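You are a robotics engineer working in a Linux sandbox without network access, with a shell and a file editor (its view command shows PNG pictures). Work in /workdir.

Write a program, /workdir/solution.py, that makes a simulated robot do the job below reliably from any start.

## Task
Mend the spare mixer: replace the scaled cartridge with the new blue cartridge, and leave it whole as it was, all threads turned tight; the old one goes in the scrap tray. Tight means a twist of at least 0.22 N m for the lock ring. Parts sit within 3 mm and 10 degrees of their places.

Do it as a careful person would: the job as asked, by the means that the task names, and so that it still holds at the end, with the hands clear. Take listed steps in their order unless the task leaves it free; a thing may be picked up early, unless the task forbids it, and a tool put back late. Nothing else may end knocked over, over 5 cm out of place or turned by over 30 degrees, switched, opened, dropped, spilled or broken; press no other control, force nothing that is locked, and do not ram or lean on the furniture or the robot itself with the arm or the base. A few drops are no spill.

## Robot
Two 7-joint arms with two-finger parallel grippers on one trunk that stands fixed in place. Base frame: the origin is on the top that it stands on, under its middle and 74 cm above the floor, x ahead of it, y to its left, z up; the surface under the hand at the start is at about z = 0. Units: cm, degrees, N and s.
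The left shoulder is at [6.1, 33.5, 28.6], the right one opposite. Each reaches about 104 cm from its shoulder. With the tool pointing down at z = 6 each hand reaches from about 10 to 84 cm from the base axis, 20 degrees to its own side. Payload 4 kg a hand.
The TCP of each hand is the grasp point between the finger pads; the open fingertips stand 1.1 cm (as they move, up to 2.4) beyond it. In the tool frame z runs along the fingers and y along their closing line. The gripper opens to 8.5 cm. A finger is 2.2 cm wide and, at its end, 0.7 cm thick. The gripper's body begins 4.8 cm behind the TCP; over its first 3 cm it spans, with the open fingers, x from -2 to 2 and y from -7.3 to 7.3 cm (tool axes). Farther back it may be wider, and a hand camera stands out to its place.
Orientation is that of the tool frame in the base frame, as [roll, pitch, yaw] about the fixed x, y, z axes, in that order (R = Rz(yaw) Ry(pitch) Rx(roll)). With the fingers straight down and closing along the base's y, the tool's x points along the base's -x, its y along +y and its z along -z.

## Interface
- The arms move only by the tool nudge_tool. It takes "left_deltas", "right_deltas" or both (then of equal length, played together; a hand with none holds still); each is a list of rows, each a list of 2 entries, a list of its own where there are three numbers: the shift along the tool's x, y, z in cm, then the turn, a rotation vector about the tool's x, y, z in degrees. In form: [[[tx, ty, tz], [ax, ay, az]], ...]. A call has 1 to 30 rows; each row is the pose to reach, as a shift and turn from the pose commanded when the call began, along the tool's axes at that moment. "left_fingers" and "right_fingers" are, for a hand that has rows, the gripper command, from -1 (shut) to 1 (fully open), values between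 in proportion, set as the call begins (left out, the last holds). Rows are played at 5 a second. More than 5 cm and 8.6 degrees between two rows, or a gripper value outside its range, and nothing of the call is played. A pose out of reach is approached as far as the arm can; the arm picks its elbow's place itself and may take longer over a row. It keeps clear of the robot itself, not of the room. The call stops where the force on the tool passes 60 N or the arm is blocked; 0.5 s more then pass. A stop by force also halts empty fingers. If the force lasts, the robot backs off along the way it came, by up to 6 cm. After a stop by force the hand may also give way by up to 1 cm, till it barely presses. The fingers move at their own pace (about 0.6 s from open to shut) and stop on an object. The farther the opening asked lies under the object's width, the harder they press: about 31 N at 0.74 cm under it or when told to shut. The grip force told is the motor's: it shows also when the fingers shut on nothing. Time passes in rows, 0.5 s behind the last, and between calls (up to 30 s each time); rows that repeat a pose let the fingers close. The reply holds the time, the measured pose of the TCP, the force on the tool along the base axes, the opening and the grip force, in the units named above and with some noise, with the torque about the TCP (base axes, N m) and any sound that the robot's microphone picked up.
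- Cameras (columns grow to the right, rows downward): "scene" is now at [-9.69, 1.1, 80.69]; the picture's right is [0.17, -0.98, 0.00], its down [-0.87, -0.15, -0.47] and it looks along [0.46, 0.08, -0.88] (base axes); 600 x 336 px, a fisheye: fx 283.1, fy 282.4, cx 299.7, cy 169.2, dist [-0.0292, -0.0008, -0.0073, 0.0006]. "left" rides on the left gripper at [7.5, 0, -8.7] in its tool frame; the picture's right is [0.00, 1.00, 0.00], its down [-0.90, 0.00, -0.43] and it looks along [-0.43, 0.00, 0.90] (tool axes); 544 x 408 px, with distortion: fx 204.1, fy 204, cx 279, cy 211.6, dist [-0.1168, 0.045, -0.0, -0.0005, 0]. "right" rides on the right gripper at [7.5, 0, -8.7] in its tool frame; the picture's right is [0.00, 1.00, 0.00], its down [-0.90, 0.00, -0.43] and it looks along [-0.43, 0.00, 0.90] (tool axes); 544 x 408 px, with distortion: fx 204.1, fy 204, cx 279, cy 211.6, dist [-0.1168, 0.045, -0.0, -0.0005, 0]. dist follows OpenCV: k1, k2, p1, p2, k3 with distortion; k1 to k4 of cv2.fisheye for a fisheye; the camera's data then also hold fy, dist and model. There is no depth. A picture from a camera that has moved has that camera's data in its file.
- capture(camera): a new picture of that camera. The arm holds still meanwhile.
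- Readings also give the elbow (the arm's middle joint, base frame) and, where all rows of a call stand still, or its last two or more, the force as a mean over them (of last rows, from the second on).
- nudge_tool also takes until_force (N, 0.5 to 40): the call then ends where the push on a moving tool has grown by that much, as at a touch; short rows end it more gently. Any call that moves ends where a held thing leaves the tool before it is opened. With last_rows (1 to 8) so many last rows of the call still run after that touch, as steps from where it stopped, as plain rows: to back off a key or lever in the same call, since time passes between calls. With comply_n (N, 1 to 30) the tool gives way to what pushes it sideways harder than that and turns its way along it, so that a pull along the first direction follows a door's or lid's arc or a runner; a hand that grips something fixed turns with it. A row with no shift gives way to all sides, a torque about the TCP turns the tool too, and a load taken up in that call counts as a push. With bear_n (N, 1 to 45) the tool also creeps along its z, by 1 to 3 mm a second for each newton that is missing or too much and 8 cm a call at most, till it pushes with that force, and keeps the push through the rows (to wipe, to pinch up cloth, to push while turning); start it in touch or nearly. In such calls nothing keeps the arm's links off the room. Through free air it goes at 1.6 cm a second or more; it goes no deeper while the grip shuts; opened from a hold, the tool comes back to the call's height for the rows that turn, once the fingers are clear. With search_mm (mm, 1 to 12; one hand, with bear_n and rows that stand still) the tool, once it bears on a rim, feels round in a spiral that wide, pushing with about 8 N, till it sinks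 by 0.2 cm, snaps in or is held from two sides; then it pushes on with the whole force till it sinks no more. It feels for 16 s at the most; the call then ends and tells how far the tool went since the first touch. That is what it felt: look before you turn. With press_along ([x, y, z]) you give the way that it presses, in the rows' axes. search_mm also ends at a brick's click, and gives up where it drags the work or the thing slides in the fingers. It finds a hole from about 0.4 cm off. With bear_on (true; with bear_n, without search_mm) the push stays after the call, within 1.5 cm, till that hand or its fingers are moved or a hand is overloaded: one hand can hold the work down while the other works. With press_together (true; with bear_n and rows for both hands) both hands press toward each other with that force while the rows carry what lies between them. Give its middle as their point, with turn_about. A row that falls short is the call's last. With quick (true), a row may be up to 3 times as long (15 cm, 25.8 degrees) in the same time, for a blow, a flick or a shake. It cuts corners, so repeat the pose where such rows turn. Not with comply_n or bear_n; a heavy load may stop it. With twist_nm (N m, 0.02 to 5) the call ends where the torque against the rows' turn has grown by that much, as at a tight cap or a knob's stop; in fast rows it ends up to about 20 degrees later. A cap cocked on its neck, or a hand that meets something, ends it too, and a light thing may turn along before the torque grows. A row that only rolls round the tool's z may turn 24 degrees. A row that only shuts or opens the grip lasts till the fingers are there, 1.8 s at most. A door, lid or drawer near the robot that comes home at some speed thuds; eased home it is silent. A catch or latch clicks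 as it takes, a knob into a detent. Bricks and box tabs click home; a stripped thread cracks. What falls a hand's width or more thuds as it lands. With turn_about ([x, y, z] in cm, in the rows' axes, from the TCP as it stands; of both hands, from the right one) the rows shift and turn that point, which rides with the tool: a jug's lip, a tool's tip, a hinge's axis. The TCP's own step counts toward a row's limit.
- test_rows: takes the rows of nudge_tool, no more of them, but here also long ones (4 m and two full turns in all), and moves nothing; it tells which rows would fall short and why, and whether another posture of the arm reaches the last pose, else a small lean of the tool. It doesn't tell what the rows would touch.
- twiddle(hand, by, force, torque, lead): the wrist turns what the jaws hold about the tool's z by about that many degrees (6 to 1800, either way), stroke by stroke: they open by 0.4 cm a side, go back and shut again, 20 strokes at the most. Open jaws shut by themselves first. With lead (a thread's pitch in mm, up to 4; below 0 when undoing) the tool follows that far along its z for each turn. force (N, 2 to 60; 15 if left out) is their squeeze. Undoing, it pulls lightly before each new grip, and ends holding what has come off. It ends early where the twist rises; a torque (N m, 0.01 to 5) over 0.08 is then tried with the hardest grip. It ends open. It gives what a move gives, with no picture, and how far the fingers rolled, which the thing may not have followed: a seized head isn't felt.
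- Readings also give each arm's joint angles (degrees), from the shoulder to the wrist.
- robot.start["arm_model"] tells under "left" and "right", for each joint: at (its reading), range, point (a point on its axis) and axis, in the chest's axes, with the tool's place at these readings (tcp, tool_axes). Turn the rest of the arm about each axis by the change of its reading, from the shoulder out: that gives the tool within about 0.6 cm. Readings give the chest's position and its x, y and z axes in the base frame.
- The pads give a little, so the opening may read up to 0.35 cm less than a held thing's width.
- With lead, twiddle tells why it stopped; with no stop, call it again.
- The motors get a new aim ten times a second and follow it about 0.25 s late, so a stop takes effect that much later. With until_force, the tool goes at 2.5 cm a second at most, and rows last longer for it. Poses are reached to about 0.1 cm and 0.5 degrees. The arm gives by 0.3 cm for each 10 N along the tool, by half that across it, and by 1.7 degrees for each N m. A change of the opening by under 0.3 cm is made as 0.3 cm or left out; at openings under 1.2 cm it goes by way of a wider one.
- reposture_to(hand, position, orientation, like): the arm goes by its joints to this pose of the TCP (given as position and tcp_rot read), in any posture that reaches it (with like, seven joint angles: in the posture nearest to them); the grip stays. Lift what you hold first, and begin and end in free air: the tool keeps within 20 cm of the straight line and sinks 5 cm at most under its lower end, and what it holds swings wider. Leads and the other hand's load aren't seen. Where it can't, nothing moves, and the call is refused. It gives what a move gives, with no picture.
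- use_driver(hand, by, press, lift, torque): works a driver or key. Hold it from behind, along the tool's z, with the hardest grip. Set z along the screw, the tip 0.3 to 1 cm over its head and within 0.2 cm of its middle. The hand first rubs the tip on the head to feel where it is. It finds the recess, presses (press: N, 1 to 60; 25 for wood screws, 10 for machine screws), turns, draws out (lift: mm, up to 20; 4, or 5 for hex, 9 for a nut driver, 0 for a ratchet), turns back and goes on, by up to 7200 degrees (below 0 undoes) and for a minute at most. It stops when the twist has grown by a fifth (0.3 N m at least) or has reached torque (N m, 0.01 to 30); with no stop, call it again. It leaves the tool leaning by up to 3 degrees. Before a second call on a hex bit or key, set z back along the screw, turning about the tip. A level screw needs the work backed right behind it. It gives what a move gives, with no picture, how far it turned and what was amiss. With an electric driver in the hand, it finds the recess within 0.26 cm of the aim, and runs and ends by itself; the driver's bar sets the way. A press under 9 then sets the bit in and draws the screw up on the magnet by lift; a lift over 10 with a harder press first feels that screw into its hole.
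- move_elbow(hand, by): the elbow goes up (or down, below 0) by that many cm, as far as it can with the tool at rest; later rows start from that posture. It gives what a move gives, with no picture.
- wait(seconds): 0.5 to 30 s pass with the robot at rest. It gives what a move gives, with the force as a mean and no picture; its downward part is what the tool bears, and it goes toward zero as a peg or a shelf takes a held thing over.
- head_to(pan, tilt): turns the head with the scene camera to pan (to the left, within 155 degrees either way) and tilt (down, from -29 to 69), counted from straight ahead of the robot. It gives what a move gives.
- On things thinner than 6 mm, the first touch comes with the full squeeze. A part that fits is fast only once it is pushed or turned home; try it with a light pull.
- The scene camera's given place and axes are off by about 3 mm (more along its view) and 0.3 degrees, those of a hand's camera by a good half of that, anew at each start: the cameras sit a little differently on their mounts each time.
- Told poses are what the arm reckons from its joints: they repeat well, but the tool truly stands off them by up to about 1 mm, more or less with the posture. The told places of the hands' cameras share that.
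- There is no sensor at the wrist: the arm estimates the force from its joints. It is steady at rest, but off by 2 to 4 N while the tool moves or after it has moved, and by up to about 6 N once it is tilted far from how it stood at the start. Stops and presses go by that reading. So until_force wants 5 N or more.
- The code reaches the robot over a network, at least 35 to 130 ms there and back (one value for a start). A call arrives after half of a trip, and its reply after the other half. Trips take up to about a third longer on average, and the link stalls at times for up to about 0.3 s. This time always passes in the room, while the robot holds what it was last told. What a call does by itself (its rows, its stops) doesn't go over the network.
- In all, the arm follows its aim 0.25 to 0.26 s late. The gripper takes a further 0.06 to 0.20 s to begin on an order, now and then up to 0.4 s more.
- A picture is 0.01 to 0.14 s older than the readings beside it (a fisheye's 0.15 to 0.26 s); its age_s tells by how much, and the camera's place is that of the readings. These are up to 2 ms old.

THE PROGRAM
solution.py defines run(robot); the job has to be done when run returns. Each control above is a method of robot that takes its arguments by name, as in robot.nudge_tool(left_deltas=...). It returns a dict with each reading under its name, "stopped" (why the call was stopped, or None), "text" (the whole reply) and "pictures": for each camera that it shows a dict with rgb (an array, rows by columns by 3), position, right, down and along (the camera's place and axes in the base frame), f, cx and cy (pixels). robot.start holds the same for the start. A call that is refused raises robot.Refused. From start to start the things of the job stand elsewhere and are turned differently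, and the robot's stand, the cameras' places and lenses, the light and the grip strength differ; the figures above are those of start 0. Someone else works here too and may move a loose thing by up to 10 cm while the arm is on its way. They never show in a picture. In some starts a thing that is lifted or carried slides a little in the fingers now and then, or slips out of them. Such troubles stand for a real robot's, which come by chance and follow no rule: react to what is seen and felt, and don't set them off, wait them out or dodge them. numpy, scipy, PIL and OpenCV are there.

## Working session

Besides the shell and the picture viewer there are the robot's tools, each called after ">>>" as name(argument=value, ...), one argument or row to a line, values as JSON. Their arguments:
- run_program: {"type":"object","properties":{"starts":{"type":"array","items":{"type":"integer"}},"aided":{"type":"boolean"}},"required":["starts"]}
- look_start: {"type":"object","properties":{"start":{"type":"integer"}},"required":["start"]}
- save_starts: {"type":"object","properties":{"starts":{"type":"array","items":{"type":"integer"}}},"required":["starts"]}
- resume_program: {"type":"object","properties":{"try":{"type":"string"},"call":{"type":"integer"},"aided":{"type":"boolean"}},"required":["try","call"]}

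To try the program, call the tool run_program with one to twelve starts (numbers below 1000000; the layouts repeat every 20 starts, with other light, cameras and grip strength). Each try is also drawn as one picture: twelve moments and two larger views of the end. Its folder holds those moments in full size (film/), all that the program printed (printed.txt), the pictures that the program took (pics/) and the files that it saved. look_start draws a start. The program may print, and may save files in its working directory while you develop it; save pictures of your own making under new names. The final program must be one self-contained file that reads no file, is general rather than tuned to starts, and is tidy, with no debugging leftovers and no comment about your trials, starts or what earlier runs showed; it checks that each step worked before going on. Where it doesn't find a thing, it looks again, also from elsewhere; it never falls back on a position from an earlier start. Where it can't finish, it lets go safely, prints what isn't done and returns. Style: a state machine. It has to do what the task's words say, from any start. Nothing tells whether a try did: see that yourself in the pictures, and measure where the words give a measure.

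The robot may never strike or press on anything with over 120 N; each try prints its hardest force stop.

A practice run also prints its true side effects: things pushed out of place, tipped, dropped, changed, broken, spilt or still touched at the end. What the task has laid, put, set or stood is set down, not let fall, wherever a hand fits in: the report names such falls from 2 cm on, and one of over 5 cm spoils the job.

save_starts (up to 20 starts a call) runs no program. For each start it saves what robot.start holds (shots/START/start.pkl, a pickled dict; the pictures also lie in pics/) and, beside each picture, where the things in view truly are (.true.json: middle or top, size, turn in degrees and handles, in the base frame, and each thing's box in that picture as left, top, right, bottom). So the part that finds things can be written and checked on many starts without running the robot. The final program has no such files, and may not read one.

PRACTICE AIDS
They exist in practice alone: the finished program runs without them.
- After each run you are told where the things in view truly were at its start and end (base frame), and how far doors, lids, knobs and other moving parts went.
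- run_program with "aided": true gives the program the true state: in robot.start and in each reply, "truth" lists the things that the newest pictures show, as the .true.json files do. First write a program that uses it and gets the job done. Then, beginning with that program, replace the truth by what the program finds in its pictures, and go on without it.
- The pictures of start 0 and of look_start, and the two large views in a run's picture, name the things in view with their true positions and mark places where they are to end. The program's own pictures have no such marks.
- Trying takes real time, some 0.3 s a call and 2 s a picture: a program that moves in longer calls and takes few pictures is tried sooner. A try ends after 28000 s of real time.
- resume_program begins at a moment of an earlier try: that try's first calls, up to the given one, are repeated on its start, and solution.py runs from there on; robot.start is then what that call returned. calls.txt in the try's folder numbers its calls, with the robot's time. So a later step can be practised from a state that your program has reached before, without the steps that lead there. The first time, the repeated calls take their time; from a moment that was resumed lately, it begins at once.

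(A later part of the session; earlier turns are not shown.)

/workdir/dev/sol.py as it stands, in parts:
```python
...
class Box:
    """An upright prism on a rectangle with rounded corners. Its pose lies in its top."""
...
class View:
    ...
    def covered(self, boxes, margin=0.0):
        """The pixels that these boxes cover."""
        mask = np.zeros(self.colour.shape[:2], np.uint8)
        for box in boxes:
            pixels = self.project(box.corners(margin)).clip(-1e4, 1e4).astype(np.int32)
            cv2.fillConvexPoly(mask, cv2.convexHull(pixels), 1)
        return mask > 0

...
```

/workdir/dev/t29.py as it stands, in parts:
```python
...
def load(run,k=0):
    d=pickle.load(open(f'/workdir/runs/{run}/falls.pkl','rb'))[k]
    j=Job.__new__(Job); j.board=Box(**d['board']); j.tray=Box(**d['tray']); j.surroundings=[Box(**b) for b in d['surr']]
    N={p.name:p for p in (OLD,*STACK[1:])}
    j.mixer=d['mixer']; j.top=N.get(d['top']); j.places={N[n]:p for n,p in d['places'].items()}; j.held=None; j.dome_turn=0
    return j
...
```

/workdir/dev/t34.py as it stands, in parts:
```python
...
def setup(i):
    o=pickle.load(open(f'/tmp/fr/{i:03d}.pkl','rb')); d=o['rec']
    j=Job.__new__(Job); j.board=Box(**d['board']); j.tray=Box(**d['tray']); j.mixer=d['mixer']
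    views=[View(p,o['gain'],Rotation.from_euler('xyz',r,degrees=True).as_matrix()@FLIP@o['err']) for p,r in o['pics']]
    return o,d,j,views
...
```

```bash
cd /workdir; sed -n 860,1250p dev/sol.py
```

```text
        self.rebuilding = False
        self.done = set()               # the parts that are where they are to end
        self.aim = None                 # the hand's last chosen goal
        self.failed_aims = []

    def run(self):
        state, steps, troubles = self.find_work, 0, Counter()
        while state:
            try:
                state = state()
            except (Trouble, self.robot.Refused) as trouble:
                print(f"{state.__name__}: {trouble}")
                troubles[str(trouble)] += 1
                self.failed_aims += [] if self.aim is None else [self.aim]
                state = None if state == self.leave else self.recover
            steps += 1
            if state and (steps > 150 or max(troubles.values(), default=0) > 8):
                state = self.leave
        missing = ", ".join(part.name for part in (OLD, *STACK[1:]) if part not in self.done)
        print(f"Not done: {missing} not in place." if missing else "The mixer is mended.")

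    # ------------------------------------------------------------ states

    def find_work(self):
        """Find the board with the head's camera and take the right hand out of the way."""
        for pan in (0, 25, -25):
            self.robot.head_to(pan=pan, tilt=62)
            picture = self.robot.capture(camera="scene")["pictures"]["scene"]
            board = find_board(View(picture, white_balance(picture["rgb"])))
            if board:
                idle = Arm(self.robot, "right")
                idle.raise_elbow()
                aside = make_pose(board.pose[:2] + [3, -43.5], CEILING - 1, -44)
                if idle.follow([at_height(idle.pose, aside[Z]), aside]):
                    raise Trouble("the right hand is blocked")
                self.board = board
                return self.survey
        print("The board is not to be seen.")
        return None

    def survey(self):
        """Find the mixer and the tray from above, and learn the hand camera's error."""
        self.mixer = None
        for view in self.overviews():
            self.board = find_board(view) or self.board
            self.tray = find_tray(view) or self.tray
            mixer = find_mixer(view, self.board)
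            if mixer is not None and self.tray:
                break
        else:
            raise Trouble("the mixer or the tray is not to be seen")
        self.mixer, self.surroundings = mixer, find_surroundings(view, self.board)
        for guess in self.sightings(view, BLUE)[:1]:
            self.places.setdefault(BLUE, guess)
        if self.astray:
            return self.inspect
        first, first_axes = self.look_into_mixer(yaw=0), frame(self.arm.pose)
        second, second_axes = self.look_into_mixer(yaw=180), frame(self.arm.pose)
        turned = (first_axes - second_axes)[:2, :2]
        error = np.linalg.lstsq(turned, (second - first)[:2], rcond=None)[0]
        if np.linalg.norm(error) > 0.7:
            self.mixer = None
            raise Trouble("the mixer has moved")
        self.camera_error[:2] += error
        return self.inspect

    def inspect(self):
        """Look into the mixer and choose the next step."""
        self.ease_arm()
        if self.look_into_mixer(yaw=90) is None:
            return self.lift_off
        if self.astray not in (None, OLD, self.top):
            return self.retrieve
        self.astray = None
        self.rebuilding = self.top is None or self.rebuilding and self.top is not OLD
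        if not self.rebuilding:
            return self.unscrew if self.top is RING else self.take_off
        if OLD not in self.done:
            return self.scrap
        if self.top and self.top not in self.done:
            return self.tighten if self.top is RING else self.press_home
        return self.leave if self.top is HANDLE else self.put_on

    def take_off(self):
        """Pull the uppermost part off the mixer."""
        if self.top is OLD:
            self.look_at_tray()
        pose = raised(self.home(self.top), self.feel(self.top))
        hand = raised(pose, self.top.grip)
        self.reach_round(hand, self.top.width)
        self.grab(self.top, pose, hand, self.top.width)
        return self.put_away

    def unscrew(self):
        """Undo the ring stroke by stroke until a light pull brings it off."""
        rise = self.feel(RING)
        hand = make_pose(self.mixer, RING.seat + RING.grip + rise, STROKE[0])
        self.reach_round(hand, RING.width)
        self.pinch(RING.width)
        if not rise:
            self.arm.roll(20, 10)
        to_go, stops = 0 if rise else THREAD_TURN, 0
        while stops < 4 and to_go > -THREAD_TURN:
            if to_go <= 0 and self.pull_ring():
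                return self.put_away
            hand[Z] = RING.seat + RING.grip + PITCH * (THREAD_TURN - max(to_go, 0)) / 360
            gone, stopped = self.turn_ring(hand, STROKE[1], rate=15)
            to_go -= gone
            stops = (stops if gone < 60 else 0) + stopped
        raise Trouble("the ring does not come off")

    def put_away(self):
        """Lift the held part clear of the mixer and set it down: in the tray, if it is scrap."""
        part = self.held.part
        self.move([raised(self.arm.pose, part.entry)], step=1.0)
        self.top = STACK[level_of(part) - 1]
        self.set_down()
        return self.inspect

    def scrap(self):
        """See that the old cartridge is in the tray."""
        view = self.look_at_tray()
        grid = np.mgrid[-4:4:0.2, -3:3:0.2, 0:1].T[0]
        floor = place(at_height(self.tray.pose, TRAY_FLOOR + 1), grid)
        if is_scale(view.colour_at(floor)).mean() > 0.1:
            self.done.add(OLD)
            return self.inspect
        self.astray = OLD
        return self.retrieve

    def lift_off(self):
        """Take away a part that has fallen askew onto the mixer."""
        part, spot = self.astray, at_height(self.mixer, NECK_TOP)
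        pose, clarity = self.examine(part, spot, hidden=[], rise=3.0)
        self.places[part] = pose
        if clarity < CLEAR or not self.take_as_it_lies(part, pose):
            raise Trouble(f"the {part.name} cannot be taken off the mixer")
        self.set_down()
        return self.inspect

    def retrieve(self):
        """Find a fallen part. Unless it stands ready to be taken, bring it into the open."""
        part = self.astray
        pose = self.search(part)
        if part is not OLD and self.stands_ready(part, pose):
            self.astray = None
        elif self.take_as_it_lies(part, pose):
            self.set_down()
        else:
            self.drag(part, pose)
        return self.inspect

    def put_on(self):
        """Fetch the next part and lower it into its place."""
        part = STACK[level_of(self.top) + 1]
        self.astray = part
        self.pick_up(part)
        hand = self.held.hand_for(self.home(part))
        self.arm.latched = False
        above = raised(hand, part.entry + 1.4)
        self.travel(above)
        for x, y in PROBES:
            self.settle(shifted(above, x, y))
            if self.touch(hand[Z] - 0.8) < hand[Z] + part.caught:
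                self.release()
                return self.inspect
            self.move([at_height(self.arm.pose, above[Z])], step=1.0)
        raise Trouble(f"the {part.name} does not go on")

    def tighten(self):
        """Screw the ring down stroke by stroke until it stops the wrist time after time."""
        hand = make_pose(self.mixer, RING.seat + RING.grip + PITCH * THREAD_TURN / 360, STROKE[1])
        self.reach_round(hand, RING.width)
        self.pinch(RING.width)
        self.touch(hand[Z] - 1.0)
        to_go, stops = THREAD_TURN, 0
        while stops < (3 if to_go < 100 else 6):
            if to_go < -THREAD_TURN:
                raise Trouble("the ring does not get tight")
            hand[Z] = RING.seat + RING.grip + PITCH * max(to_go, 0) / 360
            gone, stopped = self.turn_ring(hand, STROKE[0], rate=10)
            to_go -= gone
            stops = (stops if gone < 30 else 0) + stopped
        # The wrist springs back from a stop, so the last turn is an unguarded one forward.
        self.arm.roll(-20, 5)
        self.release()
        if self.feel(RING):
            return self.unscrew
        self.done.add(RING)
        return self.inspect

    def press_home(self):
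        """Press the uppermost part home, and feel and hear that it is."""
        for _ in range(3):
            proud = self.feel(self.top, press=27 if self.top.snaps else 12)
            if not proud and (self.arm.latched or not self.top.snaps):
                self.done.add(self.top)
                return self.inspect
        print(f"The {self.top.name} does not go home.")
        return self.take_off

    def recover(self):
        """Get the hand empty and clear after a step has failed."""
        self.let_go()
        if self.board is None:
            return self.find_work
        return self.survey if self.mixer is None else self.inspect

    def leave(self):
        """Take the empty hand clear of the work."""
        self.let_go()
        self.move([at_height(self.arm.pose, CEILING)])

    # ------------------------------------------------------------ what stands where

    def home(self, part):
        return at_height(self.mixer, part.seat)

    def body(self):
        return Box(self.home(RING), rounding=2.9, depth=RING.seat - BLOCK_TOP)

    def block(self):
        middle = at_height(shifted(self.mixer, 3.3, 0), BLOCK_TOP)
        return Box(middle, (9.3, 5.5), depth=BLOCK_TOP - BOARD_TOP)

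    def ground(self, xy, inset=0.0):
        """The height of what a loose part rests on at these places."""
        tops = {DOME.seat: self.body(), BLOCK_TOP: self.block(),
                TRAY_FLOOR: self.tray, BOARD_TOP: self.board}
        return np.select([box.outside(xy) < -inset for box in tops.values()], list(tops))

    def floors(self):
        return [self.board, Box(at_height(self.board.pose, 0), (100, 100))]

    def standing(self, but=None):
        """Boxes round the mixer's metal, the parts on it and off it, and the robot's own trunk."""
        spout = make_pose(place(self.mixer, (8, 0, 0)), 14.3, self.mixer[YAW])
        neck = Box(at_height(self.mixer, NECK_TOP), rounding=2.25, depth=NECK_TOP - RING.seat)
        boxes = [self.body(), Box(spout, (7, 0), 1.2, depth=5.0), neck, TRUNK]
        for part in STACK[1:level_of(self.top) + 1]:
            boxes += boxes_of(part, self.home(part))
        for part, pose in self.places.items():
            boxes += boxes_of(part, pose) if part is not but else []
        return boxes

    def obstacles(self, but=None):
        """All that the hand keeps clear of."""
        if self.mixer is None:
            return [Box(at_height(self.board.pose, SAFE_HEIGHT - 6), self.board.half)]
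        boxes = [self.block(), *self.standing(but), *self.surroundings]
        length, width = self.tray.half
        for x, y in ((length, 0), (-length, 0), (0, width), (0, -width)):
            middle = shifted(self.tray.pose, 0.96 * x, 0.96 * y)
            boxes.append(Box(middle, (length - abs(x), width - abs(y)), 0.25))
        return boxes

    def balls(self, opening):
        hand = hand_balls(opening)
        return np.vstack([hand, self.held.balls]) if self.held else hand

    # ------------------------------------------------------------ looking

    def look(self):
        picture = self.robot.capture(camera="left")["pictures"]["left"]
        if self.gain is None:
            self.gain = white_balance(picture["rgb"])
        return View(picture, self.gain, frame(self.arm.pose) @ self.camera_error)

    def look_down(self, xy, height, yaw, turns=range(-150, 181, 30)):
        """A picture from straight above a place, at about this height and yaw, if in reach."""
        rises = [rise for rise in (0, 3, 6, 10, 14) if height + rise - CAMERA[Z] <= CEILING]
        for rise, turn in sorted(product(rises, turns), key=lambda off: 25 * off[0] + abs(off[1])):
            hand = make_pose(xy, height + rise, wrap(yaw + turn, YAW_LOW))
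            hand[:3] = place(hand, -CAMERA)
            if clearance([hand], hand_balls(8.5), self.obstacles()) > 1.2 and self.can_reach(hand):
                self.travel(hand, opening=8.5)
                return self.look()
        return None

    def examine(self, part, near, hidden, rise=0.0):
        """A fallen part's pose and how clearly it shows, from above and from all sides in reach."""
        height = near[Z] + 18.5
        views = [self.look_down(near, height, 90)]
        for yaw in (0, 90, 180, 270):
            side = shifted(make_pose(near, yaw=yaw), 11, 0)
            views.append(self.look_down(side, height, yaw + 90, (0, 30, -30, 150, -150, 180)))
        views = [view for view in views if view]
        if len(views) < 2:
            return near, 0.0
        pose, clarity = read_fallen(views, part, near, hidden, self.ground, rise)
        if clarity > CLEAR:
            return pose, clarity
        again = read_fallen(views, part, place(pose, part.middle), hidden, self.ground, rise)
        return again if again[1] > clarity else (pose, clarity)

    def overviews(self, *first):
        """Pictures from high above, of these places first and then of all the board."""
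        spots = [(0, 2), (0, 8), (-14, 2), (14, 2), (0, -6), (-14, -5), (14, -5), (0, 16), (0, -14)]
        for spot in [*first, *(place(self.board.pose, (*spot, 0)) for spot in spots)]:
            self.ease_arm()
            if view := self.look_down(spot, 40, yaw=0):
                yield view

    def look_into_mixer(self, yaw):
        """Read the mixer from straight above. Gives its pose, or None if a stray part hides it."""
        for _ in range(4):
            if not (view := self.look_down(self.mixer, 32.5, yaw)):
                raise Trouble("the hand cannot get over the mixer")
            if seen := read_mixer(view, self.mixer, least=0.62 if self.astray else 0.45):
                self.mixer, self.top = seen
                if apart(self.mixer, view.position) < 0.5:
                    return self.mixer
                continue
            rough = find_mixer(view, self.board)
            if self.astray and (rough is None or apart(rough, self.mixer) < 3):
                return None
            if rough is None:
                break
            self.mixer = rough
        self.mixer = None
        raise Trouble("the mixer is not where it was")

    def look_at_tray(self):
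        for view in chain([self.look_down(self.tray.pose, 26, yaw=90)], self.overviews()):
            if view and (tray := find_tray(view)):
                self.tray = tray
                return view
        raise Trouble("the tray is not to be seen")

    def sightings(self, view, part):
        """Rough poses of the patches in a picture that could be this part, the likeliest first."""
        around = Box(self.board.pose, np.add(self.board.half, (15, 24)), depth=0)
        mask = part.colour(view.smooth) & view.stands_out() & view.covered([around])
        mask &= ~view.covered(self.standing(but=part), 0.3) & ~view.covered(self.surroundings)
        blobs = [blob for blob in view.blobs(closed(mask, 7), BOARD_TOP + 2, bridge=2.0)
                 if 0.2 < blob.area / part.area < 4 and blob.girth > 0.6]
        blobs.sort(key=lambda blob: abs(np.log(blob.area / part.area)))
        return [make_pose(blob.core, self.ground(blob.core), bearing(blob.middle - blob.core))
                for blob in blobs]

    def measure(self, part, guess):
        """A loose part's exact pose, if it is about where it is thought to be."""
        for _ in range(4):
            self.places[part] = guess
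            height = max(guess[Z] + part.shape[-1][2] + 14.5, 19.7)
            if not (view := self.look_down(guess, height, guess[YAW] if part is HANDLE else 90)):
                break
            pose, quality = read_part(view, part, at_height(guess, self.ground(guess)))
            if quality > 0.55 and apart(pose, view.position) < 0.5:
                self.places[part] = pose
                return pose
            guesses = [pose] if quality > 0.55 else self.sightings(view, part)
            if not guesses:
                break
            guess = min(guesses, key=lambda other: apart(other, guess))
        del self.places[part]
        return None

    def locate(self, part):
        """Find a loose part: first where it was, then all over the board."""
        if part in self.places and (pose := self.measure(part, self.places[part])) is not None:
            return pose
        for view in self.overviews():
            for guess in self.sightings(view, part)[:2]:
                if (pose := self.measure(part, guess)) is not None:
                    return pose
        raise Trouble(f"the {part.name} is not to be seen")

    def search(self, part):
        """Find a part that may lie anyhow, beginning where it was last known to be."""
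        last, tried = self.places.pop(part, self.board.pose), []
        best, clearest = None, FAINT
        for guess in self.guesses(part, last):
            if all(apart(guess, other) > 2 for other in tried):
                tried.append(guess)
                near = shifted(guess, 2.5 * (part is HANDLE), 0)
                pose, clarity = self.examine(part, near, hidden=self.standing())
                if clarity > clearest:
                    best, clearest = pose, clarity
                if clarity > CLEAR:
                    break
        if best is None:
            raise Trouble(f"the {part.name} is not to be seen")
        self.places[part] = best
        return best

    def guesses(self, part, last):
        """The places where a fallen part may lie, as they come into view."""
        for view in self.overviews(last):
            yield from sorted(self.sightings(view, part), key=lambda guess: apart(guess, last))
        yield last
```

```bash
cd /workdir; sed -n 1250,1571p dev/sol.py
```

```text
        yield last

    def still_there(self, part, pose):
        seen, quality = self.look().fit(part.edges[:2], pose)
        return quality > 0.25 and apart(seen, pose) < 0.6

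    # ------------------------------------------------------------ going

    def route(self, goal, opening):
        """Up, over and down to a pose, no higher than is needed to pass what stands between."""
        start, balls = self.arm.pose, self.balls(opening)
        boxes = self.obstacles() + self.floors()
        track = self.track(start, goal) if self.held else [start, goal]
        for height in [*np.arange(max(start[Z], goal[Z]), CEILING), CEILING]:
            corners = [at_height(pose, height) for pose in track]
            poses = np.vstack(np.linspace(corners[:-1], corners[1:], 30))
            if clearance(poses, balls, boxes) > (2.2 if self.held else 1.0):
                break
        legs = zip([start] + corners, corners + [goal])
        return [pose for last, pose in legs if np.abs(pose - last).max() > 0.01]

    def track(self, start, goal):
        """The corners of a short way that carries a part as little as may be over the mixer."""
        def cost(corners):
            points = np.linspace(corners[:-1], corners[1:], 30)[..., :2]
            over = sum(box.outside(points) < 3 for box in self.standing()[:2])
            return (1 + 3 * over.mean(0)) @ [apart(*leg) for leg in zip(corners, corners[1:])]

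        sides = [np.r_[shifted(self.mixer, ahead, left)[:2], (start + goal)[2:] / 2]
                 for ahead, left in product((4, 12), (-9, 9))]
        return min([[start, goal], *([start, side, goal] for side in sides)], key=cost)

    def ease_arm(self):
        """Bring the hand upright, and the arm into an easy posture."""
        if frame(self.arm.pose)[Z, Z] < 0.98:
            self.arm.follow([upright_over(self.arm.pose)])
        if self.arm.is_cramped():
            over = make_pose(self.board.pose, SAFE_HEIGHT, self.arm.pose[YAW])
            self.arm.follow(self.route(over, self.arm.opening) or [over])
            if self.arm.pose[Z] > PASSING_HEIGHT - 1:
                with suppress(self.robot.Refused):
                    self.arm.straighten(over[:3])

    def can_reach(self, goal, *further):
        """Whether the hand can get to a pose, on to further ones and out, and has not failed to."""
        if any((np.abs(goal - aim) < [2, 2, 2, 25, 10, 10]).all() for aim in self.failed_aims):
            return False
        self.aim = goal
        way_out = upright_over([goal, *further][-1])
        return self.arm.can_follow([*self.route(goal, self.arm.opening), *further, way_out])

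    def check_hold(self):
        if self.held and abs(self.arm.opening - self.held.width) > 0.45:
            self.aim = None
            raise Trouble(f"the {self.held.part.name} has slipped")

    def move(self, goals, **options):
        stopped = self.arm.follow(goals, **options)
        self.check_hold()
        if stopped or np.linalg.norm((self.arm.pose - goals[-1])[:3]) > 1.2:
            raise Trouble(stopped or "the hand falls short")

    def travel(self, goal, opening=None):
        if opening is not None and self.arm.pose[Z] < 11:
            self.move([at_height(self.arm.pose, 11)])
        goals = self.route(goal, max(opening or 0, self.arm.opening))
        self.move(goals or [goal], opening=opening, step=2.5 if self.held else 4.0)

    def settle(self, goal):
        for _ in range(3):
            if apart(self.arm.pose, goal) > 0.04 or abs(self.arm.pose[Z] - goal[Z]) > 0.1:
                self.move([goal])

    def touch(self, lowest):
        """Go straight down until something bears the hand twice alike. Gives the height of that."""
        goal, last = at_height(self.arm.pose, lowest), np.inf
        for _ in range(4):
            stopped = self.arm.follow([goal], step=0.25, until_force=6)
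            self.check_hold()
            height = self.arm.pose[Z]
            if last - height < 0.2:
                return last
            if not stopped:
                break
            last = height
        raise Trouble("nothing is felt under the hand")

    # ------------------------------------------------------------ handling

    def reach_round(self, hand, width):
        """Bring the open fingers down on both sides of a part on the mixer."""
        self.travel(raised(hand, 4.5), opening=width + 2)
        self.lower_to(hand)

    def lower_to(self, hand):
        for _ in range(2):
            self.arm.follow([hand], step=0.5, until_force=8)
            if np.linalg.norm((self.arm.pose - hand)[:3]) < 0.3:
                return self.settle(hand)
        raise Trouble("something is under the fingers")

    def pinch(self, width, slack=0.35):
        self.arm.stay(opening=0)
        if abs(self.arm.opening - width) > slack:
            raise Trouble(f"the fingers hold {self.arm.opening:.1f} cm, not {width:.1f}")

    def grab(self, part, pose, hand, width, slack=0.35):
        """Shut the fingers, which centre the part between them."""
        miss = frame(hand).T @ (self.arm.pose - hand)[:3] * [1, 0, 1]
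        self.pinch(width, slack)
        self.held = Hold(part, pose, np.r_[place(hand, miss), hand[3:]], self.arm.opening)
        self.places.pop(part, None)

    def release(self):
        self.held = None
        self.arm.stay(opening=self.arm.opening + 2)
        self.move([backed(self.arm.pose, 4.5)])

    def let_go(self):
        """Set down what is still held, or note where it was lost, and raise the open hand."""
        self.arm.stay(5)
        if self.held and self.arm.opening > 0.2:
            self.held.width = self.arm.opening
            return self.set_down()
        if self.held:
            self.astray, self.held = self.held.part, None
            self.places[self.astray] = make_pose(self.arm.pose, BOARD_TOP)
        self.arm.stay(opening=self.arm.opening + 1.5)
        if self.arm.pose[Z] < PASSING_HEIGHT - 1:
            self.arm.follow([backed(self.arm.pose, 4)], step=1.5)
        self.arm.follow([upright_over(self.arm.pose)])

    def stands_ready(self, part, pose):
        """Whether a part stands square where the hand can get at it."""
        exact = self.measure(part, pose) if frame(pose)[Z, Z] > 0.88 else None
        axis = X if part is HANDLE else Z
        return (exact is not None and frame(exact)[:, axis] @ frame(pose)[:, axis] > 0.992
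                and any(self.can_reach(hand) for hand, _ in self.grasps(part, exact)))

    def grasps(self, part, pose):
        """Poses of the hand on a loose part, with the part's, the best first."""
        if not part.grip_turns:
            pose = make_pose(pose, pose[Z], self.mixer[YAW] + self.dome_turn * (part is DOME))
        choices = []
        for turn in part.grip_turns or range(0, 360, 30):
            yaw, yaw_at_home = wrap(np.add((pose[YAW], self.mixer[YAW]), turn), YAW_LOW)
            for lean in (0, 15, -15, 30, -30):
                tilt = pose[TILT] * np.cos(np.radians(turn)) + lean
                hand = hand_on(place(pose, (0, 0, part.grip - PADS)), yaw, tilt, self.ground(pose))
                room = clearance([hand], hand_balls(part.width + 2), self.obstacles(but=part))
                if room > 0.1 and abs(yaw_at_home - MID_YAW) < WRIST_PLAY:
                    cost = abs(lean) + 0.03 * abs(yaw - MID_YAW) - 8 * min(room, 2)
                    choices.append((cost, hand, pose))
        return [choice[1:] for choice in sorted(choices, key=lambda choice: choice[0])]

    def pick_up(self, part):
        for _ in range(4):
            for hand, pose in self.grasps(part, self.locate(part)):
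                if self.can_reach(hand):
                    break
            else:
                raise Trouble(f"the hand cannot get at the {part.name}")
            self.travel(raised(hand, 5), opening=part.width + 2)
            if self.still_there(part, pose):
                self.lower_to(hand)
                if self.still_there(part, pose):
                    return self.grab(part, pose, hand, part.width)
        raise Trouble(f"the {part.name} does not keep its place")

    def pinches(self, part, pose):
        """Ways to grip a part that lies anyhow, as (cost, hand's pose, width between the pads)."""
        boxes = self.obstacles(but=part)
        for point, lines, width in part.pinches:
            balls, centre = hand_balls(width + 1.5), place(pose, point)
            level = [way for way in lines @ frame(pose).T if abs(way[Z]) < 0.25]
            for way, side, tilt in product(level, (-90, 90), (*range(-60, 61, 15), -68, 68)):
                under_fingers = centre + np.outer((-1, 0, 1), way) * (width / 2 + 1)
                ground = self.ground(under_fingers).max() + 0.1
                hand = hand_on(centre, wrap(bearing(way) + side, YAW_LOW), tilt, ground)
                approach = [hand, backed(hand, 2.5)]
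                approach += [raised(backed(hand, 5), by) for by in (0, 3, 6, 9)]
                room = min(clearance(approach, balls, boxes),
                           clearance([hand], hand_balls(width), boxes) + 0.2)
                hold = Hold(part, pose, hand, width)
                if (room > 0 and ground < centre[Z] and hold.fits(width + 1.5)
                        and clearance(approach[:2], balls, self.floors()) > 0):
                    off_best = np.linalg.norm(np.subtract(point, part.pinches[0][0]))
                    cost = hold.landings()[0][0] + 0.08 * abs(tilt) + 4 * off_best
                    yield cost - 5 * min(room, 1.5), hand, width

    def take_as_it_lies(self, part, pose):
        """Grip a fallen part so that the hand can turn it as near upright as may be, if it can."""
        for _, hand, width in sorted(self.pinches(part, pose), key=lambda choice: choice[0]):
            before = backed(hand, 5)
            after = raised(hand, 5) if pose[Z] > 2 * BLOCK_TOP else before
            if self.can_reach(before, hand, after, at_height(after, PASSING_HEIGHT)):
                self.travel(before, opening=width + 1.5)
                self.lower_to(hand)
                self.grab(part, pose, hand, width, slack=min(0.8, 0.7 * width))
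                if self.arm.follow([after], step=0.5, until_force=10):
                    self.release()
                    raise Trouble(f"the {part.name} is stuck")
                return True
        return False

    def drag(self, part, pose):
        """Draw a part that the fingers cannot get round into the open, with their tips on it."""
        skin, boxes = place(pose, part.skin), self.obstacles(but=part)
        top, balls = skin[:, Z].max(), np.c_[part.skin, np.zeros(len(skin))]
        crown = skin[skin[:, Z] > top - 0.6].mean(0)

        def is_free(pull):
            solid = [*boxes, self.board] + [self.tray] * int(self.tray.outside(crown) > 0)
            return clearance(np.linspace(pose + pull / 4, pose + pull, 4), balls, solid) > -0.5

        def cost(pull):
            room = [min(clearance([pose + share * pull], balls, boxes), 3) for share in (0.5, 1, 1)]
            outward = max(self.board.outside(pose + pull), -5)
            return 0.3 * outward + 0.1 * apart(pull, (0, 0)) - sum(room)

        pulls = [make_pose(way) for far in (2.5, 5, 9) for way in arc(far, 0, -15, 345, 12)]
        pulls = sorted(filter(is_free, pulls), key=cost)
        yaws = sorted(range(YAW_LOW + 15, YAW_LOW + 360, 30), key=lambda yaw: abs(yaw - MID_YAW))
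        for pull, tilt, yaw in product(pulls[:5], (0, 12, -12, 25, -25), yaws):
            hand = make_pose(crown, top, yaw, tilt)
            hand[:3] = place(hand, (-0.8 * np.sign(tilt), 0, TIPS))
            way = [raised(hand, 3), hand, hand + pull]
            if clearance(way, hand_balls(0), boxes) > 0.2 and self.can_reach(*way):
                self.travel(way[0], opening=0)
                self.touch(hand[Z] - 4)
                self.arm.stay(5, bear_n=10)
                self.arm.follow([self.arm.pose + pull], step=0.25, bear_n=10)
                self.places[part] = pose + pull
                return self.move([raised(self.arm.pose, 5)], step=1.0)
        raise Trouble(f"the hand cannot get at the {part.name}")

    def landing_spots(self, landing):
        """Poses of the hand that leave the held part in the open, or in the tray if it is scrap."""
        length, width = np.subtract(self.board.half, 4.0)
        grid = np.mgrid[-length:length:1.5, -width:width:1.0, 0:1].reshape(3, -1).T
        spots = place(self.board.pose, grid)
        handy, spout = shifted(self.mixer, -2, 9), shifted(self.mixer, 20, 0)
        spots = sorted(spots[(self.ground(spots) == BOARD_TOP) & (TOO_NEAR.outside(spots) > 0)],
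                       key=lambda spot: apart(spot, handy) - 0.6 * apart(spot, spout))
        in_tray = [at_height(self.tray.pose, TRAY_FLOOR)]
        yaws = [wrap(self.mixer[YAW] + turn, YAW_LOW) for turn in range(0, 360, 30)]
        yaws.sort(key=lambda yaw: 4 * abs(wrap(2 * (yaw - self.mixer[YAW])))
                  + abs(yaw - self.arm.pose[YAW]))
        for choice, yaw in product([in_tray, spots] if self.held.part is OLD else [spots], yaws):
            hand = landing + make_pose(yaw=yaw)
            hand[:2] -= place(hand, self.held.balls[:, :3]).mean(0)[:2]
            hands = (hand + make_pose(spot, spot[Z]) for spot in choice)
            roomy = (hand for hand in hands if self.has_room(hand, for_good=choice is in_tray))
            yield from islice(roomy, 0, 12, 6)

    def has_room(self, hand, for_good):
        """Whether the held part can be let go at this pose and, if need be, taken up again."""
        part, boxes = self.held.part, self.obstacles()
        way, balls = [hand, backed(hand, 4.5)], self.balls(self.held.width + 2)
        if for_good:
            return clearance(way, balls, boxes) > 0.2
        settled = self.held.settled(hand, BOARD_TOP)
        points = np.vstack([place(hand, self.held.balls[:, :3]), place(settled, part.skin)])
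        return (self.board.outside(points).max() < -1.5
                and all(box.outside(points).min() > 2 for box in boxes)
                and clearance(way, balls, boxes) > 1.5 and bool(self.grasps(part, settled)))

    def set_down(self):
        for _, landing in self.held.landings():
            for hand in self.landing_spots(landing):
                if self.can_reach(hand, backed(hand, 4.5)):
                    self.travel(raised(hand, 5))
                    self.touch(lowest=0.0)
                    level = self.ground(place(hand, self.held.offset))
                    self.places[self.held.part] = self.held.settled(hand, level)
                    if self.held.part is DOME:
                        self.dome_turn = self.places[DOME][YAW] - self.mixer[YAW]
                    return self.release()
        raise Trouble(f"there is no room for the {self.held.part.name}")

    def turn_ring(self, hand, end, rate):
        """Roll the wrist toward the yaw `end`, with a new grip at the pose `hand` if it is there.

        Gives how far it went, and whether the ring's twist stopped it.
        """
        if abs(end - self.arm.pose[YAW]) < 20:
            self.arm.stay(opening=RING.width + 1.5)
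            self.arm.roll(hand[YAW] - self.arm.pose[YAW], 22)
            self.settle(hand)
            self.pinch(RING.width)
        before = self.arm.pose[YAW]
        stopped = self.arm.roll(end - before, rate, PITCH, twist_nm=TIGHT)
        if stopped and "torque" not in stopped:
            raise Trouble(stopped)
        return abs(self.arm.pose[YAW] - before), bool(stopped)

    def pull_ring(self):
        """Whether a light pull lifts the gripped ring."""
        hand = self.arm.pose
        if self.arm.follow([raised(hand, 1.5)], step=0.25, until_force=6):
            self.arm.follow([hand], step=0.5)
        else:
            self.held = Hold(RING, raised(hand, -RING.grip), hand, RING.width)
        return self.held is not None

    def feel(self, part, press=0):
        """Rest the fingertips on a part on the mixer. Gives how far it stands proud, if it does."""
        opening, height = part.probe
        above = at_height(self.mixer, height + part.entry + 1)
        self.travel(above, opening=opening)
        self.arm.stay(2)
        felt = self.touch(height - 0.8)
        if press and felt < height + 0.6:
            self.arm.stay(10, bear_n=press)
            felt = self.arm.pose[Z]
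        if self.arm.follow([above]):
            self.move([above])
        return felt - height if felt > height + 0.3 else 0.0


def run(robot):
    Job(robot).run()
```

```bash
cd /workdir; cat dev/wrap.py; echo ------; cat dev/prep_near.py; echo ------; cat dev/t35.py; echo -----; cat dev/lg.sh; ls dev
```

```text
# ======================= dev wrapper =======================
import pickle, sys, traceback, builtins, time as _time
_LOG = open('log.txt', 'w')
def log(*a):
    print(*a, file=_LOG); _LOG.flush()
_print = builtins.print
np.set_printoptions(precision=2, suppress=True, linewidth=200)
NAMES = ['blue cartridge', 'lock ring', 'dome cover', 'mixer handle', 'scaled cartridge', 'spare mixer', 'scrap tray']
def _axis(t):
    a = np.radians(t['yaw']); k = {'spare mixer': 4.87, 'mixer handle': 3.38, 'blue cartridge': -0.15, 'scaled cartridge': -0.15}.get(t['name'], 0)
    return np.array(t['centre'][:2]) + k * np.array([np.cos(a), np.sin(a)])
class Proxy:
    def __init__(s, r):
        s.r = r; s.start = r.start; s.Refused = r.Refused; s.T = {}; s.data = []; s.falls = []; s.last = r.start; s.job = None; s.n = 0; s.rel = None; s.note(r.start)
    def note(s, rep):
        held = s.job.held.part.name.replace('handle', 'mixer handle') if s.job and s.job.held else None
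        if not held: s.rel = None
        for t in rep.get('truth') or []:
            n = t['name']
            if n not in NAMES: continue
            o = s.T.get(n)
            if n == held:
                R = Rotation.from_euler('xyz', s.last['left_tcp_rot'], degrees=True).as_matrix()
                rel = R.T @ (np.array(t['centre']) - s.last['left_position'])
                if s.rel is None: s.rel = (rel, t['tilt'])
                elif np.linalg.norm(rel - s.rel[0]) > 0.25 or abs(t['tilt'] - s.rel[1]) > 2:
                    log('   !! INHAND', s.last['time'], n, rel - s.rel[0], 'tilt', t['tilt'], t['centre'], 'op', s.last['left_opening']); s.rel = (rel, t['tilt'])
            elif o and (np.linalg.norm(np.array(o['centre']) - t['centre']) > 0.25 or (n != 'lock ring' and abs(wrap(o['yaw'] - t['yaw'])) > 2)):
                log('   !! MOVED', s.last['time'], n, o['centre'], o['yaw'], '->', t['centre'], t['yaw'], t['tilt'])
            s.T[n] = t
    def __getattr__(s, name):
        f = getattr(s.r, name)
        def g(**kw):
            s.n += 1
            if s.n > globals().get('LIMIT', 900): raise RuntimeError('call limit')
            rep = f(**kw)
            if 'left_position' in rep:
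                s.last = rep
                if rep['stopped'] and 'as much as was asked' not in rep['stopped']: log('   !! STOP', s.n, rep['time'], rep['left_position'], rep['stopped'])
                if rep.get('heard'): log('   heard', rep['time'], rep['heard'])
            s.note(rep)
            if name == 'capture':
                s.data.append(dict(call=s.n, state=s.state, pic=rep['pictures'][kw['camera']], last={k: v for k, v in s.last.items() if k not in ('pictures', 'truth')}, known=dict(s.T), gain=s.job.gain, err=s.job.camera_error.copy()))
            if name == 'test_rows' and 'every row is in reach' not in rep: log('   unreachable', rep['text'][:150].replace('\n', ' | '))
            return rep
        return g
def _trace(cls, name, fmt=None, state=False):
    f = getattr(cls, name)
    def g(self, *a, **k):
        if state: P.state = name; log(name.upper(), 'call', P.n, 't', P.last['time'], self.top.name if self.top else None)
        r = f(self, *a, **k)
        if fmt: log('  ', name, *fmt(self, a, r))
        return r
    g.__name__ = name; setattr(cls, name, g)
def _err(name, pose):
    t = P.T.get(name.replace('handle', 'mixer handle'))
    if t is None or pose is None: return ''
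    return 'err', pose[:2] - (_foot(t['name'])[:2] if t['name'] in CEN else _axis(t)), round(wrap(pose[3] - t['yaw'] - 180), 1), 'tilt', t['tilt']
for _n in STATES if 'STATES' in globals() else 'find_work survey inspect take_off unscrew put_away scrap lift_off retrieve put_on tighten press_home recover leave'.split(): _trace(Job, _n, state=True)
_trace(Job, 'look_into_mixer', lambda s, a, r: (r, s.top and s.top.name, *_err('spare mixer', r)))
_trace(Job, 'measure', lambda s, a, r: (a[0].name, r, *_err(a[0].name, r)))
CEN = {'mixer handle': (3.39, 0, 1.45), 'blue cartridge': (-0.15, 0, 3.4), 'scaled cartridge': (-0.15, 0, 3.4), 'dome cover': (0, 0, 1.45), 'lock ring': (0, 0, 0.85)}
def _foot(n):
    t = P.T[n]; p = make_pose(t['centre'], t['centre'][2], t['yaw'] + 180, t['tilt']); p[:3] = place(p, -np.array(CEN[n])); return p
def _hold(s):
    if not s.held or not P.T: return ()
    n = s.held.part.name.replace('handle', 'mixer handle')
    if n not in P.T: return ()
    f = _foot(n); h = s.arm.pose; e = (f - np.r_[place(h, s.held.offset), angles_of(frame(h) @ s.held.axes)])[:5]; e[3] = wrap(e[3])
    return 'true-believed', e, 'off axis', f[:2] - _axis(P.T['spare mixer']) if apart(f, s.mixer) < 2 else ''
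_trace(Job, 'touch', lambda s, a, r: (r, 'lowest', round(a[0], 2) if a else 0.0, *_hold(s)))
_trace(Job, 'feel', lambda s, a, r: (a[0].name, round(r, 2)))
_trace(Job, 'grab', lambda s, a, r: (a[0].name, s.arm.pose, s.held.offset, s.arm.opening))
_trace(Job, 'search', lambda s, a, r: (a[0].name, r, 'TRUE', [P.T.get(a[0].name.replace('handle', 'mixer handle'), {}).get(k) for k in ('centre', 'yaw', 'tilt')]))
_trace(Job, 'stands_ready', lambda s, a, r: (r,))
_trace(Job, 'still_there', lambda s, a, r: (r,))
_st = Arm.straighten
def _s(s, *a):
    j = s.reading('joint angles'); t = s.reply['time']
    try: _st(s, *a)
    finally: log('   straighten', j, '->', s.reading('joint angles'), round(s.reply['time'] - t, 1), [l for l in s.reply['text'].split('\n') if not l.startswith(('left_', 'right_', 'chest', 'head', 'time'))])
Arm.straighten = _s
_trace(Job, 'release', lambda s, a, r: (s.arm.pose,))
_trace(Arm, 'roll', lambda s, a, r: (round(a[0]), 'yaw', round(s.pose[3], 1), 'z', s.pose[2], 'T', s.reading('ft_torque')[2], 'F', s.reading('wrist_force'), bool(r), P.T.get('lock ring', {}).get('yaw')))
_fit = View.fit
def _f(self, edges, pose, **k):
    r = _fit(self, edges, pose, **k); _LOG.write(' q%.2f/%.2f' % (r[1], apart(r[0], pose))); return r
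View.fit = _f
_rf = read_fallen
def read_fallen(views, part, near, hidden, ground, k=0):
    t = _time.process_time(); r = _rf(views, part, near, hidden, ground, k); log('   fallen', part.name, r[0], round(float(r[1]), 3), round(_time.process_time() - t, 1)); k and log('   perch mid', place(r[0], CEN[part.name.replace('handle', 'mixer handle')]), 'lean', np.degrees(np.arccos(frame(r[0])[2, 2])).round(), 'TRUE', [P.T.get(part.name.replace('handle', 'mixer handle'), {}).get(k) for k in ('centre', 'yaw', 'tilt')])
    j = P.job; P.falls.append(dict(idx=len(P.data) - len(views), n=len(views), part=part.name, near=near, hidden=[vars(b) for b in hidden], mixer=j.mixer.copy(), board=vars(j.board), tray=vars(j.tray), surr=[vars(b) for b in j.surroundings], top=j.top and j.top.name, places={k.name: v for k, v in j.places.items()})); return r
def run(robot):
    global P
    P = Proxy(robot); P.state = ''
    def pr(*a, **k):
        if k.get('file') is None: log('  ##', *a)
        _print(*a, **k)
    builtins.print = pr
    P.job = Job(P)
    try:
        if 'prepare' in globals(): prepare(P.job)
        P.job.run()
    except Exception:
        log(traceback.format_exc()); _print(traceback.format_exc()[-600:])
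    finally:
        builtins.print = _print
        log('END', P.n, P.last['time'], [(n, t['centre'], t['yaw'], t['tilt']) for n, t in P.T.items()])
        pickle.dump(P.data, open('data.pkl', 'wb')); pickle.dump(P.falls, open('falls.pkl', 'wb'))
_trace(Job, 'drag', lambda s, a, r: (a[0].name, s.arm.pose, 'believed', s.places[a[0]], 'TRUE', [P.T.get(a[0].name.replace('handle', 'mixer handle'), {}).get(k) for k in ('centre', 'yaw', 'tilt')]))
_lt = Job.lower_to
def _l(s, hand):
    try: return _lt(s, hand)
    except Trouble: log('  ## lower_to', hand, 'at', s.arm.pose, s.arm.reading('wrist_force')); raise
Job.lower_to = _l
------

LIMIT = 1500
def prepare(job):
    rng = np.random.default_rng(int(abs(P.start['left_position'][0]) * 100) + globals().get('SEED', 0))
    plan = set(PLAN)
    follow = job.arm.follow
    def dropping(goals, step=4.0, **o):
        if job.held and step == 2.5 and (job.held.part.name, P.state) in plan:
            plan.remove((job.held.part.name, P.state))
            poses = job.arm.way(goals, 0.15, 8.0)
            off = np.array([apart(place(p, job.held.offset), job.mixer) for p in poses])
            d = rng.uniform(*globals().get("DROP", (0.1, 1.5)))
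            k = int(np.argmax(off > d)) if P.state == 'put_away' else int(np.argmax(off < d))
            legs, here = [], job.arm.pose
            n = 0
            for g in goals:
                n += len(job.arm.way([here], 9e9, 9e9)) * 0
            # go by the corners that lie before that point
            idx = [i for i in range(1, len(poses)) if np.allclose(poses[i], poses[i - 1]) and i < k]
            if follow([poses[i] for i in idx] + [poses[k]], step): return job.arm.reply['stopped']
            log('   INJECT', job.held.part.name, poses[k][:3] - job.mixer[:3])
            job.arm.stay(3, opening=job.held.width + 1.0)
            job.arm.stay(opening=0)
            return 'the held thing left the tool'
        return follow(goals, step, **o)
    job.arm.follow = dropping
------
import pickle,numpy as np,collections
np.set_printoptions(precision=2,suppress=True,linewidth=200)
idx={r[0]:r for r in pickle.load(open('/tmp/fr/index.pkl','rb'))}
R=pickle.load(open('/tmp/fr/res.pkl','rb'))
by=collections.defaultdict(list)
for r in R: by[r[1]].append(r)
for v,rs in by.items():
    print('==',v)
    for grp in (('handle',),('dome cover',),('lock ring','scaled cartridge','blue cartridge')):
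        g=[r for r in rs if idx[r[0]][1] in grp]
        good=np.sort([r[2] for r in g if r[3]<0.8 and r[4]<15]); bad=np.sort([r[2] for r in g if not(r[3]<0.8 and r[4]<15)])[::-1]
        print(grp[0],'good',len(good),good[:14],'| bad',len(bad),bad[:12])
-----
#!/bin/bash
# lg.sh rundir from to : compact log
sed -e 's/ q[0-9.]*\/[0-9.]*//g' -e 's/left hand would fall short: row [0-9, ]*//' -e 's/stopped in row [0-9]* (left hand): //' -e 's/; the commanded pose is now the measured one//' -e 's/ (1 is at the shoulder)//' -e 's/  */ /g' /workdir/runs/$1/log.txt | awk '{k=substr($0,1,12); if (k==p && k ~ /unreach/) {n++; next}; if (n) print "    (+" n ")"; n=0; p=k; print}' | cut -c1-${4:-170} | sed -n ${2:-1},${3:-80}p
a1.py
a2.py
cal.pkl
cam.py
ds.py
e1.py
e10.py
e11.py
e12.py
e13.py
e14.py
e15.py
e16.py
e17.py
e18.py
e19.py
e2.py
e20.py
e21.py
e22.py
e23.py
e24.py
e25.py
e26.py
e27.py
e28.py
e29.py
e3.py
e30.py
e4.py
e5.py
e6.py
e7.py
e8.py
e9.py
ed.py
fall.py
gain.pkl
kin.py
lg.sh
lib.py
m.sh
meas.py
mod.py
mont.py
off.py
prep_drop.py
prep_h.py
prep_inject.py
prep_near.py
prep_res.py
prep_truth.py
prep_turn.py
prep_x.py
res.py
res2.py
see.py
sm.py
sol.py
sol_v1.py
sol_v2.py
sol_v3.py
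sol_v3pre.py
sol_v4.py
sol_v5.py
sol_v6.py
sol_v7.py
sol_v8pre.py
sr.py
t1.py
t10.py
t11.py
t12.py
t13.py
t14.py
t15.py
t16.pkl
t16.py
t17.py
t18.py
t19.py
t2.py
t20.py
t21.py
t22.py
t23.py
t24.py
t25.py
t26.py
t27.py
t28.py
t29.py
t3.py
t30.py
t31.py
t32.py
t33.py
t34.py
t35.py
t4.py
t5.py
t6.py
t7.py
t8.py
t9.py
tol.py
v1.py
wrap.py
```

```bash
cd /workdir; cat dev/t33.py; echo -----; cat dev/t34.py; ls /tmp/fr | head; ls /tmp/fr | wc -l
```

```text
import pickle,os,numpy as np
from sol import *
A=pickle.load(open('/tmp/falls_all.pkl','rb')); os.makedirs('/tmp/fr',exist_ok=True)
for i,o in enumerate(A):
    b=Box(**o['rec']['board']); o['edge']=float(b.outside(o['rec']['near']))
    pickle.dump(o,open(f'/tmp/fr/{i:03d}.pkl','wb'))
pickle.dump([(i,o['rec']['part'],bool(o['near_true']),o['edge'],o['run']) for i,o in enumerate(A)],open('/tmp/fr/index.pkl','wb'))
-----
import os; os.environ['OMP_NUM_THREADS']=os.environ['OPENBLAS_NUM_THREADS']='1'
import pickle,sys,numpy as np,cv2
cv2.setNumThreads(1)
import sol
from sol import *
from multiprocessing import Pool
N={p.name:p for p in (OLD,*STACK[1:])}
CEN={'handle':(3.39,0,1.45),'blue cartridge':(-0.15,0,3.4),'scaled cartridge':(-0.15,0,3.4),'dome cover':(0,0,1.45),'lock ring':(0,0,0.85)}
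G={}
def edge_maps(self, hidden, contrast):
    board,(factor,margin,base)=G['board'],G['v']; rim=0
    down, right = np.gradient(cv2.GaussianBlur(self.colour, (0, 0), 0.8) * WEIGHTS, axis=(0, 1))
    slopes = np.array([np.linalg.norm(down * np.cos(heading) - right * np.sin(heading), axis=2)
                       for heading in np.arange(8, dtype=np.float32) * np.pi / 8])
    top = slopes.max(0) + 1e-6
    known = ~self.covered(hidden, 0.2)
    wood=self.covered([Box(board.pose,board.half,depth=1.0)],margin)
    if rim:
        known&=~(wood&~self.covered([Box(board.pose,np.subtract(board.half,rim),depth=0)]))
    known[FINGER_ROW:] = known[0] = known[:, 0] = known[:, -1] = False
    edges = np.tanh(top / np.float32(contrast*np.where(wood,1,factor))) * (slopes / top) ** 6 * known
    maps = []
    for reach in (3, 2, 1):
        disc = cv2.getStructuringElement(cv2.MORPH_ELLIPSE, (2 * reach + 1,) * 2)
        near = [cv2.GaussianBlur(cv2.dilate(edge, disc), (0, 0), 0.5 + 0.6 * reach) for edge in edges]
        maps.append((np.array(near) - np.float32(np.where(wood,0.45,base))) * known)
    return maps
def setup(i):
    o=pickle.load(open(f'/tmp/fr/{i:03d}.pkl','rb')); d=o['rec']
    j=Job.__new__(Job); j.board=Box(**d['board']); j.tray=Box(**d['tray']); j.mixer=d['mixer']
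    views=[View(p,o['gain'],Rotation.from_euler('xyz',r,degrees=True).as_matrix()@FLIP@o['err']) for p,r in o['pics']]
    return o,d,j,views
def one(a):
    i,v=a; o,d,j,views=setup(i)
    G['board'],G['v']=j.board,v; View.edge_maps=edge_maps
    part=N[d['part']]
    pose,c=read_fallen(views,part,d['near'],[Box(**b) for b in d['hidden']],j.ground)
    err=np.linalg.norm(place(pose,CEN[part.name])-o['truth']['centre'])
    lean=np.degrees(np.arccos(np.clip(frame(pose)[2,2],-1,1)))
    return i,v,float(c),float(err),float(abs(lean-o['truth']['tilt']))
if __name__=='__main__':
    idx=pickle.load(open('/tmp/fr/index.pkl','rb'))
    sel=[r[0] for r in idx if r[3]>-1]
    V=eval(sys.argv[1])
    with Pool(2) as p: R=p.map(one,[(i,v) for v in V for i in sel],chunksize=4)
    old=pickle.load(open('/tmp/fr/res.pkl','rb')) if os.path.exists('/tmp/fr/res.pkl') else []
    pickle.dump(old+R,open('/tmp/fr/res.pkl','wb'))
000.pkl
001.pkl
002.pkl
003.pkl
004.pkl
005.pkl
006.pkl
007.pkl
008.pkl
009.pkl
380
```

```bash
cd /workdir/dev; cat > t36.py <<'E'
import pickle,numpy as np,cv2
from t34 import *
idx=pickle.load(open('/tmp/fr/index.pkl','rb'))
sel=[r[0] for r in idx if r[3]>-1]
print(len(sel),len(idx))
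rows=[]
for i in sel[::len(sel)//4][:4]:
    o,d,j,views=setup(i)
    ims=[]
    for (p,r),v in list(zip(o['pics'],views))[:4]:
        im=p['rgb'].copy()
        m=v.covered([Box(j.board.pose,j.board.half,depth=1.0)],1.5).astype(np.uint8)
        cs=cv2.findContours(m,cv2.RETR_LIST,cv2.CHAIN_APPROX_NONE)[0]
        cv2.drawContours(im,cs,-1,(255,0,255),1)
        ims.append(cv2.resize(im[:260],(408,195)))
    while len(ims)<4: ims.append(0*ims[0])
    rows.append(np.hstack(ims))
cv2.imwrite('/tmp/woodmask.png',np.vstack(rows)[...,::-1])
E
python3 t36.py
```

```text
98 378
```

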